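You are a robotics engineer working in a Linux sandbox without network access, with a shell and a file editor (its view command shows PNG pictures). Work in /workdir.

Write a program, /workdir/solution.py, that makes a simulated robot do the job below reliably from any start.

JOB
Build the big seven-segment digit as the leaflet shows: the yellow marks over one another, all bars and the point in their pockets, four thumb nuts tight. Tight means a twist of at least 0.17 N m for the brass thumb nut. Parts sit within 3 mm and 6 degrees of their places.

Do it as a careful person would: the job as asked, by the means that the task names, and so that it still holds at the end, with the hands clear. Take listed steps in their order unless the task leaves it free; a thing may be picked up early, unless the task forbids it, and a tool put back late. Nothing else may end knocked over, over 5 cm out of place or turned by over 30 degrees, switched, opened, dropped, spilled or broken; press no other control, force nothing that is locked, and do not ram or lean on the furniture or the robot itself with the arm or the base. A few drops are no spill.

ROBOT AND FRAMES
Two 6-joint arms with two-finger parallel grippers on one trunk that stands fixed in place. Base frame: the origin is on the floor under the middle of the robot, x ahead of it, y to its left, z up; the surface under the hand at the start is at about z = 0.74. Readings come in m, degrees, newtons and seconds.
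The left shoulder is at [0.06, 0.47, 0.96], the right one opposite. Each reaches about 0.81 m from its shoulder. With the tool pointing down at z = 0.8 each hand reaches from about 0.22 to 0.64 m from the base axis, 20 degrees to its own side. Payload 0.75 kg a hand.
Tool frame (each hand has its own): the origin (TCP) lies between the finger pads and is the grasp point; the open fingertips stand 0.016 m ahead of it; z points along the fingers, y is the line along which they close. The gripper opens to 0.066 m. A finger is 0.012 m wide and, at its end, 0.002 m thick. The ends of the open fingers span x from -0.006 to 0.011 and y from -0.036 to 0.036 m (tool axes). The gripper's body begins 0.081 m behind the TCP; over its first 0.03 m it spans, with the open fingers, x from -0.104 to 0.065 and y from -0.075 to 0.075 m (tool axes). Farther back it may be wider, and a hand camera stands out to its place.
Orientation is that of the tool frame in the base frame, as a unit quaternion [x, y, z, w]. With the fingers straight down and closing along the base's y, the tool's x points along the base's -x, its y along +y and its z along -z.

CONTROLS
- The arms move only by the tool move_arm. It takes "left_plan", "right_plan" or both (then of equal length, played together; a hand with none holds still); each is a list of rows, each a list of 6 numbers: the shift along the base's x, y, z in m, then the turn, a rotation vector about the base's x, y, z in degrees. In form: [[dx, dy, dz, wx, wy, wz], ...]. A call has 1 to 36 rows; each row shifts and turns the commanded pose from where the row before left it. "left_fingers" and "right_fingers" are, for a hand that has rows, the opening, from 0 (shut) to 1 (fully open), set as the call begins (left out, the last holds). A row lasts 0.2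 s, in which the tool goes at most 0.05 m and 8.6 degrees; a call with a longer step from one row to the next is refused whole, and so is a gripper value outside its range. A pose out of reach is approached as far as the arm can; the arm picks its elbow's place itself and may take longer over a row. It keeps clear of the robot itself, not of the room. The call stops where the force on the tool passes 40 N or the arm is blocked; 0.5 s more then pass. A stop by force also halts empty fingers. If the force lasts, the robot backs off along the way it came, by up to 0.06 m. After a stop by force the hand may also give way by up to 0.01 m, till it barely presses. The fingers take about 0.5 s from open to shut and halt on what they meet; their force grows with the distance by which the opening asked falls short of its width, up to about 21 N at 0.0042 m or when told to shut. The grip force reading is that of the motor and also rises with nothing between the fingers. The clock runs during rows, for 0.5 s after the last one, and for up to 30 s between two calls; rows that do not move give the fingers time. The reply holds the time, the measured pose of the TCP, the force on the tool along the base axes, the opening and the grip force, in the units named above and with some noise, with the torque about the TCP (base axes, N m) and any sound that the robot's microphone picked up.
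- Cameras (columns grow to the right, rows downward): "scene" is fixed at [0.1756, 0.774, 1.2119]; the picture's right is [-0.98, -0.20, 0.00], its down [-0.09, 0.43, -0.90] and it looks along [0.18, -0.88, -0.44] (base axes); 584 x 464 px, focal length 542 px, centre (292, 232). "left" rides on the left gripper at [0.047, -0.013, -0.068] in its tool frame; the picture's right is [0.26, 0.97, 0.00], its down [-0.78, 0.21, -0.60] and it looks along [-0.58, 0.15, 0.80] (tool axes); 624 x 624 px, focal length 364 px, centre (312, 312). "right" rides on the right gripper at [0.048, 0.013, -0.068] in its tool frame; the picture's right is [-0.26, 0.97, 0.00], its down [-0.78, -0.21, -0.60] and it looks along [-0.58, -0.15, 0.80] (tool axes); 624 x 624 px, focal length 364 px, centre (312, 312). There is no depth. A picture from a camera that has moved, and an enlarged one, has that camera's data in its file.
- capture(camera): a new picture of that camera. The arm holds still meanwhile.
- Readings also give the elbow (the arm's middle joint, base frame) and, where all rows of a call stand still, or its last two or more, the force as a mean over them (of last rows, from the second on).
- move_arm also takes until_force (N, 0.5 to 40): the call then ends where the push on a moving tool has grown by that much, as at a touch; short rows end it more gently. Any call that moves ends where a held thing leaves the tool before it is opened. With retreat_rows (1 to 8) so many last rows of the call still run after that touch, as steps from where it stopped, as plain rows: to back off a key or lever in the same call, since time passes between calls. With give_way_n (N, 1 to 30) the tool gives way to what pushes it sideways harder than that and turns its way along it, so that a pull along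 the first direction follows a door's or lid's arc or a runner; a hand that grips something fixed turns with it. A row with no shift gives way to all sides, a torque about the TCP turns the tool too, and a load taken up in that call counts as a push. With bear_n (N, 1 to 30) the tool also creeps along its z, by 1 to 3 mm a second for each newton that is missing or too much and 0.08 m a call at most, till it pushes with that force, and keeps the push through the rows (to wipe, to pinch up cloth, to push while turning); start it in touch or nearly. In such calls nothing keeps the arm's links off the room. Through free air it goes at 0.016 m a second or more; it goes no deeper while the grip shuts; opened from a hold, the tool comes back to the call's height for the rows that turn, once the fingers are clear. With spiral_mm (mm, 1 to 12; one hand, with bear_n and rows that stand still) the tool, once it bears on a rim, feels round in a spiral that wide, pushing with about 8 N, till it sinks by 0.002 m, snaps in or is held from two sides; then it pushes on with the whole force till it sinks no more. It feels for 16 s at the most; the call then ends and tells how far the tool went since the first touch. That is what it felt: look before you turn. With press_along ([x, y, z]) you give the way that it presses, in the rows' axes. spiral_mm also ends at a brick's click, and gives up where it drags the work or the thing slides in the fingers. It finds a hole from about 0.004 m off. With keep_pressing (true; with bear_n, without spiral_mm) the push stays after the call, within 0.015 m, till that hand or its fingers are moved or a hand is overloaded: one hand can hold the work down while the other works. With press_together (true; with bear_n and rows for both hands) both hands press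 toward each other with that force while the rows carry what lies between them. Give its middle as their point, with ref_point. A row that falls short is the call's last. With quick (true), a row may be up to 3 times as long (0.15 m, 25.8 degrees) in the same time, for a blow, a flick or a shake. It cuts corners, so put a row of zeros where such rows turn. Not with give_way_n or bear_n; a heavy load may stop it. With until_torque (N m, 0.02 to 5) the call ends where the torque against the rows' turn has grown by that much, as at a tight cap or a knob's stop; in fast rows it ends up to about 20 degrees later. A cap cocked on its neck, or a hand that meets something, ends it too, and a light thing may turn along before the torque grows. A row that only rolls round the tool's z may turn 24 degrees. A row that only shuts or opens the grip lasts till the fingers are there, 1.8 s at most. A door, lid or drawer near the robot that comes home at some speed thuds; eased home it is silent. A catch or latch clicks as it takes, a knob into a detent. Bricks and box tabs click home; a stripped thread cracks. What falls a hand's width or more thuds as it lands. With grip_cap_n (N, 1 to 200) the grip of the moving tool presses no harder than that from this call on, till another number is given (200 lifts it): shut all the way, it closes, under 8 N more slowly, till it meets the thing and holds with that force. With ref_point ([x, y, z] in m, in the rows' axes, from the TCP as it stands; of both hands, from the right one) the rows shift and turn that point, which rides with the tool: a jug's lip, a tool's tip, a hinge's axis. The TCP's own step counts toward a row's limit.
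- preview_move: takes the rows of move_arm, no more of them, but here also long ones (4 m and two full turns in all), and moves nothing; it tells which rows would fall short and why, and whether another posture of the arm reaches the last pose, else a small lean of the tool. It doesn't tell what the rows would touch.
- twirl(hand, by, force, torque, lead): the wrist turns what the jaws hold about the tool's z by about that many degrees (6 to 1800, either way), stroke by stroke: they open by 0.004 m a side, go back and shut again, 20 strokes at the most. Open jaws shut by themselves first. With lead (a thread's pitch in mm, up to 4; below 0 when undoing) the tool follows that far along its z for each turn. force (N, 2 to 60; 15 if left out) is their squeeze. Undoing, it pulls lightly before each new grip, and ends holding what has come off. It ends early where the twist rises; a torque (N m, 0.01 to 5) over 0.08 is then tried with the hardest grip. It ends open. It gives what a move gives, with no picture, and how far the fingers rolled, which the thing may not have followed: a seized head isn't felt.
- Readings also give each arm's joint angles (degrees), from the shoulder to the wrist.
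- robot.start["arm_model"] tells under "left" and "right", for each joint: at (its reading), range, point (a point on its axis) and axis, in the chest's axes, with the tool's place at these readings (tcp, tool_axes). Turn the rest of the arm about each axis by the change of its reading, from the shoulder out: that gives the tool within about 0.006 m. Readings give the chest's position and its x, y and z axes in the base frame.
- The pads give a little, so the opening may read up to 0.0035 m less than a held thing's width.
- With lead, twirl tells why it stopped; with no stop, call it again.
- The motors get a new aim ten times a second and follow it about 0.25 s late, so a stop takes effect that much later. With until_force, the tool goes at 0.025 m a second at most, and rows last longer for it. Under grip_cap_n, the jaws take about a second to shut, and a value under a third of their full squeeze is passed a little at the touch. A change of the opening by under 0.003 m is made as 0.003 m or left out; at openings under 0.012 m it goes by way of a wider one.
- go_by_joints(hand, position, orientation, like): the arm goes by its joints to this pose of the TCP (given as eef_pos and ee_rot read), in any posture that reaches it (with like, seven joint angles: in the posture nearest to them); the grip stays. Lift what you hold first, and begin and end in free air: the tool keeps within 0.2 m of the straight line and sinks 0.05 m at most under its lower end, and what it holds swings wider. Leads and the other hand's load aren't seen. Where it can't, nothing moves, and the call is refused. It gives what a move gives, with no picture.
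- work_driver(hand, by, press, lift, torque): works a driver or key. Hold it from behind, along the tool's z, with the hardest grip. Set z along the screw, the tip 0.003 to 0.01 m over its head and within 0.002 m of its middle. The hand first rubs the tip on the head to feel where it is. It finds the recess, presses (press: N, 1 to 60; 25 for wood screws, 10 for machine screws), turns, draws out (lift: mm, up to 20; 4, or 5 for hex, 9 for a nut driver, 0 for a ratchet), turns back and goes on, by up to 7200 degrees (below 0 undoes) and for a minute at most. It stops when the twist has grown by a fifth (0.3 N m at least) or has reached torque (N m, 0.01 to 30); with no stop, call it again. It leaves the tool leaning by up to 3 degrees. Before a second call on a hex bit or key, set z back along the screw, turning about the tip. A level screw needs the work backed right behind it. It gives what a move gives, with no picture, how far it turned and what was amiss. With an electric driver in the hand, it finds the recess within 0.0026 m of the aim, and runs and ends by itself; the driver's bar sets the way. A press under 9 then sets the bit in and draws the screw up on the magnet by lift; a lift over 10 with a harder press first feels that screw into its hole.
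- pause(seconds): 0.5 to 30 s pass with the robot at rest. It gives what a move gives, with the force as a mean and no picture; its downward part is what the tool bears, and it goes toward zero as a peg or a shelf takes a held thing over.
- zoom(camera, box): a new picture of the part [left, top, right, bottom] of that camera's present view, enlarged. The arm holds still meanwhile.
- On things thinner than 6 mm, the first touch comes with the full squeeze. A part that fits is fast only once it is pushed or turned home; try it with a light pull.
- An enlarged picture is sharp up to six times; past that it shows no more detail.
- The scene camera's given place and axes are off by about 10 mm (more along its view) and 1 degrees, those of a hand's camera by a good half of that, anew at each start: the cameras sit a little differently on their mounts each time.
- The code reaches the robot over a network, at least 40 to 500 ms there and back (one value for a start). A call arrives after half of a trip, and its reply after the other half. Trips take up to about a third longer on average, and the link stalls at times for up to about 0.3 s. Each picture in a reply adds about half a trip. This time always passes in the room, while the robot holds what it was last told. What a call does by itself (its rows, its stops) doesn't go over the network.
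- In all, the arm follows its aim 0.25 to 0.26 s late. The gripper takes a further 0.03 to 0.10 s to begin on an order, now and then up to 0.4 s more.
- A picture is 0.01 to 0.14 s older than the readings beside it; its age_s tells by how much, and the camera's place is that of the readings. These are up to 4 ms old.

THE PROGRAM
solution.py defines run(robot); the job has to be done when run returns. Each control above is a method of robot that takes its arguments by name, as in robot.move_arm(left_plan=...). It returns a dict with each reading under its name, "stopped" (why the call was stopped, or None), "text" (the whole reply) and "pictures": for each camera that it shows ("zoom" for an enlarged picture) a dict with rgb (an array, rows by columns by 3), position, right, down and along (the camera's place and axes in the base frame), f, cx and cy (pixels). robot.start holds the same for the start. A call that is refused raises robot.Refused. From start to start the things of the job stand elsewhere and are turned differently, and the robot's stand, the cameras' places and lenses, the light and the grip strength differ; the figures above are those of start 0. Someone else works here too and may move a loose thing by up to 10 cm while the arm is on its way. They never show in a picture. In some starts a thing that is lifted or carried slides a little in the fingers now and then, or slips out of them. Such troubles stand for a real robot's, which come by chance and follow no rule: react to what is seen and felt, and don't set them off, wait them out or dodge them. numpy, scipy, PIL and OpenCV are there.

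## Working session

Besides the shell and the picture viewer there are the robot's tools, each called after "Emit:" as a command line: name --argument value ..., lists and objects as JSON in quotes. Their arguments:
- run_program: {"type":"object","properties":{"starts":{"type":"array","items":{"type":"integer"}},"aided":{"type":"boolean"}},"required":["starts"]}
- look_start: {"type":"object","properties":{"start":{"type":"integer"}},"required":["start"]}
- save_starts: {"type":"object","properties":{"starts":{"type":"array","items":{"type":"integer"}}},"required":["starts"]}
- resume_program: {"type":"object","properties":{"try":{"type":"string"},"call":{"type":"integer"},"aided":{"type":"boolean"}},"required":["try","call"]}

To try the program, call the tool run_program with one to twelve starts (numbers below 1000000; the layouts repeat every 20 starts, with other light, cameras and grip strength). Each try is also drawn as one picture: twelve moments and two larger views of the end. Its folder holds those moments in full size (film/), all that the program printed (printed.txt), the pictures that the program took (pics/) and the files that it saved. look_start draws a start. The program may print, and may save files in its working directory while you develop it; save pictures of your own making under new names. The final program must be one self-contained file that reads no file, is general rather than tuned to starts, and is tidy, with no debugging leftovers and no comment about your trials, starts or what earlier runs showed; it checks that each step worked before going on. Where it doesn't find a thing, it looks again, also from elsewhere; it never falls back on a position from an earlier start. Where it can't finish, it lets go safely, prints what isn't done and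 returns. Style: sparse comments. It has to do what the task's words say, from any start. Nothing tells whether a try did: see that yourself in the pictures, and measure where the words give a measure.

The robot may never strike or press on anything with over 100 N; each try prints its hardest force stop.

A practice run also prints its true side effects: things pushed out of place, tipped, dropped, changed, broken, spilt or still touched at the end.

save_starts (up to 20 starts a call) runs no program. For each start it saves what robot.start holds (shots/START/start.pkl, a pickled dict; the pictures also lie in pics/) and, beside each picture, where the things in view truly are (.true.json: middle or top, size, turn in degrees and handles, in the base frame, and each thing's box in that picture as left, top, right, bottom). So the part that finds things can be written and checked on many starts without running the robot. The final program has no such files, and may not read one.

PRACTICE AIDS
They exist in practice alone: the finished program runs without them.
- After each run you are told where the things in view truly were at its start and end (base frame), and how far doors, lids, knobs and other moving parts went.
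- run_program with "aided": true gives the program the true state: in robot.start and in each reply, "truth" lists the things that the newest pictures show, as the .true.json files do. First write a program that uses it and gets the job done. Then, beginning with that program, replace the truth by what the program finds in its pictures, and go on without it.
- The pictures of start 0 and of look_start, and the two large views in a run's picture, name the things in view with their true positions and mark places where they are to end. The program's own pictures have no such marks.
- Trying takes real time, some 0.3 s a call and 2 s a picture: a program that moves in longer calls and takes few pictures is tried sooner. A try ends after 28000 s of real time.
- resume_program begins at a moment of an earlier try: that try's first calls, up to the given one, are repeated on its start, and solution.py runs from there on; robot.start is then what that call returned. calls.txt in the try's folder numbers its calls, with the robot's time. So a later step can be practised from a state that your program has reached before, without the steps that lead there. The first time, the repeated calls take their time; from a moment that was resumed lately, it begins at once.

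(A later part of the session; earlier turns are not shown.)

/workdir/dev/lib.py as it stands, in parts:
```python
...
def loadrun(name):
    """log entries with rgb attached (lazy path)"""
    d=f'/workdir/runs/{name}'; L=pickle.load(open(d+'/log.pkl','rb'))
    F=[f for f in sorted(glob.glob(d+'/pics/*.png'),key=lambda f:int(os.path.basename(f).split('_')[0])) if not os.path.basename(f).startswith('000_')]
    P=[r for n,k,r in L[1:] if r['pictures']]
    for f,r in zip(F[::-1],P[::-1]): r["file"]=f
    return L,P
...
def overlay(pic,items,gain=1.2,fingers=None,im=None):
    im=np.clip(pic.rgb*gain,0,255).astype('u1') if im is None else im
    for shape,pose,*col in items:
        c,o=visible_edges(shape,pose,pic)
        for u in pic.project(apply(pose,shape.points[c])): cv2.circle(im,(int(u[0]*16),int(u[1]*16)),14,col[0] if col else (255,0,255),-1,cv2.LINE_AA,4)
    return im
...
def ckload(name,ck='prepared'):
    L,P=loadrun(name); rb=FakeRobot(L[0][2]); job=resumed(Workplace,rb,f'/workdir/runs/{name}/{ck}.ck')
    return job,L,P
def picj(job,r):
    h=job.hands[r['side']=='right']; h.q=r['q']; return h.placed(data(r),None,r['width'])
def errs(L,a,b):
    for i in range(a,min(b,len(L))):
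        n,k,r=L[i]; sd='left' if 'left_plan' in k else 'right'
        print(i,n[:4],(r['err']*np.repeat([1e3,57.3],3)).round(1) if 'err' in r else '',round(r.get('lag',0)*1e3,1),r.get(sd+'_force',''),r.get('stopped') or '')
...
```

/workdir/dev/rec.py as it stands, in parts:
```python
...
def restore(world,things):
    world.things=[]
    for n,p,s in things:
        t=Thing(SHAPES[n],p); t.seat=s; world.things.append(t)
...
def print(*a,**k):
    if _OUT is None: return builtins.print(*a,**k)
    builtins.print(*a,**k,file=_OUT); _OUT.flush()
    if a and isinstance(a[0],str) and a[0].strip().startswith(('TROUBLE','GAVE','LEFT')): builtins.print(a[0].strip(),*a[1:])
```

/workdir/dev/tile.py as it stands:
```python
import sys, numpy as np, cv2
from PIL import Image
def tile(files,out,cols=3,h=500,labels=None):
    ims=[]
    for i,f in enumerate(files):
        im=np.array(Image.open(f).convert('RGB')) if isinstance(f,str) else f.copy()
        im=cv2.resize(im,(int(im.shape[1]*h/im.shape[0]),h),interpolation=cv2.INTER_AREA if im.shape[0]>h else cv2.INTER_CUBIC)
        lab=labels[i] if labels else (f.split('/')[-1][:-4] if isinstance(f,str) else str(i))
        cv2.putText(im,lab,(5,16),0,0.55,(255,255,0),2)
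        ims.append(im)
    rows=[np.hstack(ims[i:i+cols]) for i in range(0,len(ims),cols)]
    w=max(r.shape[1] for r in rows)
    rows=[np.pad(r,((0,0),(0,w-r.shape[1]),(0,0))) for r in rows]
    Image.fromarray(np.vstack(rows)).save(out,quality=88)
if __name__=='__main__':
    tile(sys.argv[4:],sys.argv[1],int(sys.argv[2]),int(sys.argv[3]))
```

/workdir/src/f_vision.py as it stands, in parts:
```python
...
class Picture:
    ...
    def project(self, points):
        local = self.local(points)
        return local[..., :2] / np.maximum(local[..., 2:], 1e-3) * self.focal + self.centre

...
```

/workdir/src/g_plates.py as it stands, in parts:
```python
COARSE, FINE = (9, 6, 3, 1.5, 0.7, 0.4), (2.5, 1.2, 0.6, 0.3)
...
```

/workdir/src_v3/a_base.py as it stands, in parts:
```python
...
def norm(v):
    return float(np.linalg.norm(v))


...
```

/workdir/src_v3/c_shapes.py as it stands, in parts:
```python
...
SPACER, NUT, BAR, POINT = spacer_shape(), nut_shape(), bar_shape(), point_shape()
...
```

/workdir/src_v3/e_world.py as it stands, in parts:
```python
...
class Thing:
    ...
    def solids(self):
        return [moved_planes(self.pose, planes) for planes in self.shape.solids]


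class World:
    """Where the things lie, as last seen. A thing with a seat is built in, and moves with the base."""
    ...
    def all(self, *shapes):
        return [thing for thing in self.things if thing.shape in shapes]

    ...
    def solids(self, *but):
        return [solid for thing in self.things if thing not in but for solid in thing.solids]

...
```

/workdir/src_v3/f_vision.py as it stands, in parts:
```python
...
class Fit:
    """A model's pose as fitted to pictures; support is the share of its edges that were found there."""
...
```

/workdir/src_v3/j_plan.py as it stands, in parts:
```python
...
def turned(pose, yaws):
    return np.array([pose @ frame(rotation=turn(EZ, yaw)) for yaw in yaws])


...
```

```bash
cd /workdir/dev; python3 - <<'E'
from lib import *
L,P=loadrun('033_start304')
errs(L,358,384)
for i in (368,369): print(np.degrees(L[i][2]['q']-L[i][2]['c']-L[i][2]['sag']))
E
python3 - <<'E'
from lib import *
for n,a in(('317',714),('312',719),('315',812)):
    L,P=loadrun('033_start'+n); print(n,[i for i in range(a,a+160) if L[i][0]=='capture'])
E
```

```text
358 capt [  0.1   0.6 -53.9   0.1  -0.5   0.2] 0.0  
359 move [  1.    0.4 -40.4  -0.3  -0.4  -0.1] 0.0 [5.0, 3.5, -1.9] 
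360 move [  1.7   1.5 -33.9   0.1  -0.6   0.1] 0.0 [-4.1, -5.5, 0.0] 
361 move [ -0.2   0.  -34.5  -0.3  -0.1  -0. ] 0.0 [3.6, 1.0, -1.3] 
362 move [ -0.4   1.  -27.7  -0.2  -0.4   0. ] 0.0 [-3.1, -3.1, -0.7] 
363 capt [  0.2   1.1 -27.7  -0.2  -0.4   0.1] 0.0  
364 move [  0.1   1.1 -23.   -0.1  -0.4  -0.1] 0.0 [-2.8, -2.8, -0.6] 
365 move [ -0.7   0.6 -19.8  -0.4  -0.2   0.1] 0.0 [5.6, 3.8, -3.1] 
366 move [  0.2   0.6 -15.1  -0.3  -0.4   0. ] 0.0 [-2.9, -2.6, -0.4] 
367 capt [  0.7   0.7 -15.1  -0.4  -0.5   0.1] 0.0  
368 move [ -0.4   0.9 -12.6  -0.4  -0.3   0.3] 0.0 [-1.0, -1.3, -1.1] 
369 move [-0.7  0.  -9.7 -0.4 -0.   0.1] 0.0 [-8.2, -8.3, 7.3] 
370 capt  0.0  
371 move  0.0 [3.9, 2.4, -6.6] 
372 move  0.0 [1.8, 0.4, -4.6] 
373 capt [  4.    1.2 -51.9   7.2  -4.6  -1.1] 0.0  
374 move [  3.7   6.9 -44.9   2.6  -1.    0.2] 0.0 [7.4, 6.5, -3.7] 
375 move [  0.6  -0.1 -43.4   0.8  -0.1   0.1] 0.0 [0.9, 0.3, -0.5] 
376 move [  1.3   0.4 -36.3   1.   -0.4  -0.1] 0.0 [-2.2, -1.4, -0.8] 
377 move [ -0.4  -0.4 -36.    0.8   0.1  -0. ] 0.0 [3.1, 3.6, -2.0] 
378 move [  0.5   0.1 -32.7   1.   -0.2  -0.1] 1.0 [-1.1, -2.6, 5.8] 
379 move [  0.3  -0.  -32.7   1.   -0.2  -0.2] 1.0 [-0.7, -4.4, 8.2] 
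380 move [ -2.4   0.5 -33.    1.   -0.4  -0.1] 0.0 [2.0, 1.9, -3.1] 
381 move [ -0.8   2.4 -24.3   0.4  -0.4   0.1] 0.0 [7.3, 5.6, -3.8] 
382 capt  0.0  
383 move  0.0 [0.2, 0.8, -4.8] 
[-0.04 -0.77  0.19 -0.07 -0.06 -0.09]
[-0.44 -1.43  0.08  0.33  0.41 -0.41]
317 [716, 736, 746, 756, 766, 776, 786, 796, 806, 819, 830, 834, 838, 851, 855, 860]
312 [722, 741, 754, 767, 780, 793, 806, 819, 832, 848, 865]
315 [814, 832, 844, 856, 867, 879, 889, 899, 909, 917, 921, 926, 944, 951]
```

```bash
cd /workdir/dev; cat > t_ns.py <<'E'
from lib import *
ims=[]
for a in sys.argv[1:]:
    n,ii=a.split(':'); job,L,P=ckload('033_start'+n,'step5')
    for i in map(int,ii.split(',')):
        r=L[i][2]; p=picj(job,r); W=World(); restore(W,r['things']); nut=min([t for t in W.all(NUT) if t.seat is not None],key=lambda t:norm(t.middle-p.eye))
        f=max((Fit(NUT,[p],g,(1,1,1,.3,.3,8),FINE,W.solids(nut)) for g in turned(nut.pose,(0,10,20))),key=lambda f:f.support)
        u=p.project(nut.middle).astype(int); print(n,i,f.support,f.matches,u)
        x0,y0=np.clip(u-90,0,624-180)
        raw=np.clip(p.rgb*1.4,0,255).astype('u1'); ims+=[raw[y0:y0+180,x0:x0+180],overlay(p,[(NUT,f.pose)],1.4)[y0:y0+180,x0:x0+180]]
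tile(ims,'../view/a.jpg',4,400)
E
python3 t_ns.py 317:776,855 312:780,848 315:879,926
```

```text
317 776 0.5659021901415134 69.60596938740615 [295 295]
317 855 0.26144183867462434 29.281485931557924 [307 294]
312 780 0.6600113989080068 79.86137926786881 [325 289]
312 848 0.5746519123163714 63.78636226711723 [332 288]
315 879 0.6612725088465508 80.01397357043264 [329 290]
315 926 0.8557510722676005 98.41137331077405 [306 162]
```

View /workdir/view/a.jpg

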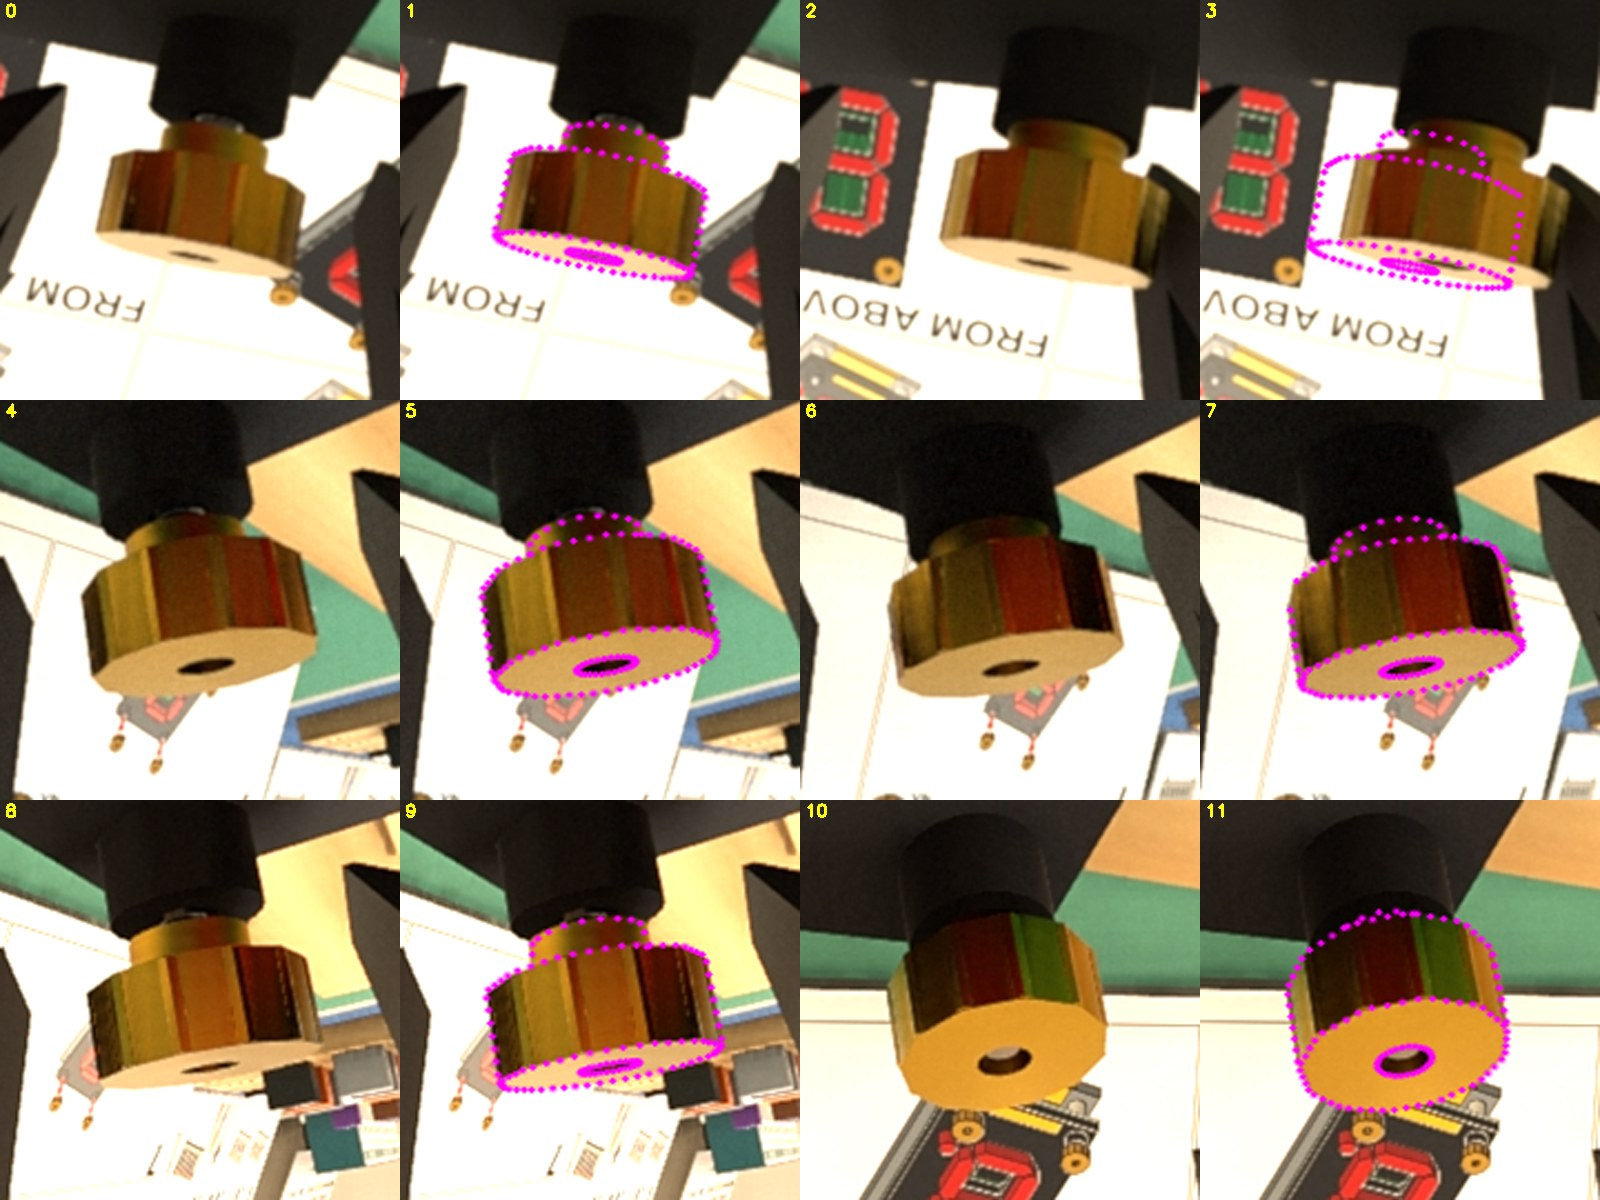

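```bash
cd /workdir; ls -la . src dev | head -120; wc -l src/*.py
```

```text
.:
total 160
drwxr-xr-x 12 agent agent   4096 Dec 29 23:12 .
drwxr-xr-x 22 root  root    4096 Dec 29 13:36 ..
drwxr-xr-x  2 agent agent   4096 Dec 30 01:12 dev
drwxr-xr-x  2 agent agent   4096 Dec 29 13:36 pics
drwxr-xr-x 71 agent agent   4096 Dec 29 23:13 runs
drwxr-xr-x 82 agent agent   4096 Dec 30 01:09 shots
-rw-r--r--  1 agent agent 102769 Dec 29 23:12 solution.py
drwxr-xr-x  2 agent agent   4096 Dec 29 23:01 src
drwxr-xr-x  2 agent agent   4096 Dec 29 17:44 src_v1
drwxr-xr-x  2 agent agent   4096 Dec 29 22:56 src_v2
drwxr-xr-x  2 agent agent   4096 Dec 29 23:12 src_v3
drwxr-xr-x  3 agent agent   4096 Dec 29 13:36 start0
drwxr-xr-x  2 agent agent   4096 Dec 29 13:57 view

dev:
total 60020
drwxr-xr-x  2 agent agent     4096 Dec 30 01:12 .
drwxr-xr-x 12 agent agent     4096 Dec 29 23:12 ..
-rw-r--r--  1 agent agent     2001 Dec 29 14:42 dims.py
-rw-r--r--  1 agent agent      436 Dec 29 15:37 e.py
-rw-r--r--  1 agent agent     4502 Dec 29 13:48 edge0.py
-rw-r--r--  1 agent agent      232 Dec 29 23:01 full.py
-rw-r--r--  1 agent agent     1334 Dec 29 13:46 geo.py
-rw-r--r--  1 agent agent     1628 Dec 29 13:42 head.py
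-rw-r--r--  1 agent agent     3361 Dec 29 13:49 kin.py
-rw-r--r--  1 agent agent     5512 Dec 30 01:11 lib.py
-rw-r--r--  1 agent agent     1020 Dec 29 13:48 m1.py
-rw-r--r--  1 agent agent      824 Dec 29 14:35 m10.py
-rw-r--r--  1 agent agent      589 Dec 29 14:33 m11.py
-rw-r--r--  1 agent agent     1006 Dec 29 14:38 m12.py
-rw-r--r--  1 agent agent      553 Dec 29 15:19 m13.py
-rw-r--r--  1 agent agent      491 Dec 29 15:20 m14.py
-rw-r--r--  1 agent agent     1510 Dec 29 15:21 m15.py
-rw-r--r--  1 agent agent      466 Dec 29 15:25 m16.py
-rw-r--r--  1 agent agent      872 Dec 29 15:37 m17.py
-rw-r--r--  1 agent agent      653 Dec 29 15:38 m18.py
-rw-r--r--  1 agent agent      759 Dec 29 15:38 m19.py
-rw-r--r--  1 agent agent   212604 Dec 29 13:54 m2.pkl
-rw-r--r--  1 agent agent     1302 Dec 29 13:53 m2.py
-rw-r--r--  1 agent agent     1318 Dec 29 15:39 m20.py
-rw-r--r--  1 agent agent      253 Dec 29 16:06 m21.py
-rw-r--r--  1 agent agent     1704 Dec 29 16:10 m22.py
-rw-r--r--  1 agent agent     1739 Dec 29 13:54 m3.py
-rw-r--r--  1 agent agent      546 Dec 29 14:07 m4.py
-rw-r--r--  1 agent agent      897 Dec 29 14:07 m5.py
-rw-r--r--  1 agent agent      589 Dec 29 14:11 m6.py
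-rw-r--r--  1 agent agent      793 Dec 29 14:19 m7.py
-rw-r--r--  1 agent agent      734 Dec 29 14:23 m8.py
-rw-r--r--  1 agent agent     1208 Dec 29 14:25 m9.py
-rwxr-xr-x  1 agent agent      248 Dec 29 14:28 mk.sh
-rwxr-xr-x  1 agent agent      220 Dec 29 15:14 mkr.sh
-rw-r--r--  1 agent agent      501 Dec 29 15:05 p1.py
-rw-r--r--  1 agent agent     2030 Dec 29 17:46 p2.py
-rw-r--r--  1 agent agent     1088 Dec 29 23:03 p3.py
-rw-r--r--  1 agent agent     1455 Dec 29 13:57 plot.py
-rw-r--r--  1 agent agent      514 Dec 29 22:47 pv.py
-rw-r--r--  1 agent agent     2898 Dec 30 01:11 rec.py
-rw-r--r--  1 agent agent     8775 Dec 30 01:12 resumed.ck
-rw-r--r--  1 agent agent      688 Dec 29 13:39 sheet.py
-rw-r--r--  1 agent agent     4214 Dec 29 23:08 smoke.py
-rw-r--r--  1 agent agent     1567 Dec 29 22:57 t_au.py
-rw-r--r--  1 agent agent      618 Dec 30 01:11 t_cal.py
-rw-r--r--  1 agent agent      712 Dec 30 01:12 t_ns.py
-rw-r--r--  1 agent agent      301 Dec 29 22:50 t_sp.py
-rw-r--r--  1 agent agent     1688 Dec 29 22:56 t_sp2.py
-rw-r--r--  1 agent agent      330 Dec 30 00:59 t_tr.py
-rw-r--r--  1 agent agent     1210 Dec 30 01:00 t_tr2.py
-rw-r--r--  1 agent agent      772 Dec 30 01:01 t_tr3.py
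-rw-r--r--  1 agent agent     1282 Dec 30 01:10 t_wb.py
-rw-r--r--  1 agent agent     1723 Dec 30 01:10 t_wb2.py
-rw-r--r--  1 agent agent     1382 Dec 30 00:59 t_yaw.py
-rw-r--r--  1 agent agent      849 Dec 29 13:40 tile.py
-rw-r--r--  1 agent agent      704 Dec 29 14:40 v1.py
-rw-r--r--  1 agent agent      456 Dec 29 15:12 v10.py
-rw-r--r--  1 agent agent      855 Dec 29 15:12 v11.py
-rw-r--r--  1 agent agent      832 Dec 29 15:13 v12.py
-rw-r--r--  1 agent agent      719 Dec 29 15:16 v13.py
-rw-r--r--  1 agent agent      421 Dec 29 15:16 v14.py
-rw-r--r--  1 agent agent      172 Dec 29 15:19 v15.py
-rw-r--r--  1 agent agent      666 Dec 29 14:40 v2.py
-rw-r--r--  1 agent agent       81 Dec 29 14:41 v3.py
-rw-r--r--  1 agent agent 60876470 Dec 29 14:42 v4.pkl
-rw-r--r--  1 agent agent     3151 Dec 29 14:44 v4.py
-rw-r--r--  1 agent agent      364 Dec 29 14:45 v5.py
-rw-r--r--  1 agent agent     1299 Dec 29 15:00 v6.py
-rw-r--r--  1 agent agent      868 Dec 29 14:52 v7.py
-rw-r--r--  1 agent agent      821 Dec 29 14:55 v8.py
-rw-r--r--  1 agent agent      878 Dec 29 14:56 v9.py
-rw-r--r--  1 agent agent     1368 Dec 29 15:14 x10.py
-rw-r--r--  1 agent agent      606 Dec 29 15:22 x11.py
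-rw-r--r--  1 agent agent     1739 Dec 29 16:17 x12.py
-rw-r--r--  1 agent agent     1740 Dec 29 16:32 x13.py
-rw-r--r--  1 agent agent     1523 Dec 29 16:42 x14.py
-rw-r--r--  1 agent agent     1495 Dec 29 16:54 x15.py
-rw-r--r--  1 agent agent     1296 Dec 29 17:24 x16.py
-rw-r--r--  1 agent agent     1124 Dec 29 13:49 x2.py
-rw-r--r--  1 agent agent     2832 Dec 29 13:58 x3.py
-rw-r--r--  1 agent agent      966 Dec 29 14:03 x4.py
-rw-r--r--  1 agent agent      486 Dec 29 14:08 x5.py
-rw-r--r--  1 agent agent      616 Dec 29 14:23 x6.py
-rw-r--r--  1 agent agent     1217 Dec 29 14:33 x7.py
-rw-r--r--  1 agent agent     2213 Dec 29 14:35 x8.py
-rw-r--r--  1 agent agent      526 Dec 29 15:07 x9.py

src:
total 140
drwxr-xr-x  2 agent agent  4096 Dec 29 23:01 .
drwxr-xr-x 12 agent agent  4096 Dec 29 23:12 ..
-rw-r--r--  1 agent agent  2572 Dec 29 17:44 a_base.py
-rw-r--r--  1 agent agent  9936 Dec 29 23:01 b_arm.py
-rw-r--r--  1 agent agent  6593 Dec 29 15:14 c_shapes.py
-rw-r--r--  1 agent agent  1688 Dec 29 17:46 d_outline.py
-rw-r--r--  1 agent agent  3753 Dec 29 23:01 e_world.py
-rw-r--r--  1 agent agent  8611 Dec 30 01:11 f_vision.py
-rw-r--r--  1 agent agent  4303 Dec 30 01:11 g_plates.py
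-rw-r--r--  1 agent agent  9745 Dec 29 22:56 h_parts.py
-rw-r--r--  1 agent agent  8568 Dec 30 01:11 i_hand.py
   100 src/a_base.py
   192 src/b_arm.py
   169 src/c_shapes.py
    35 src/d_outline.py
    88 src/e_world.py
   166 src/f_vision.py
    80 src/g_plates.py
   166 src/h_parts.py
   163 src/i_hand.py
   221 src/j_plan.py
   178 src/k_sight.py
   152 src/l_carry.py
    99 src/m_nuts.py
   221 src/n_job.py
    12 src/z_run.py
  2042 total
```

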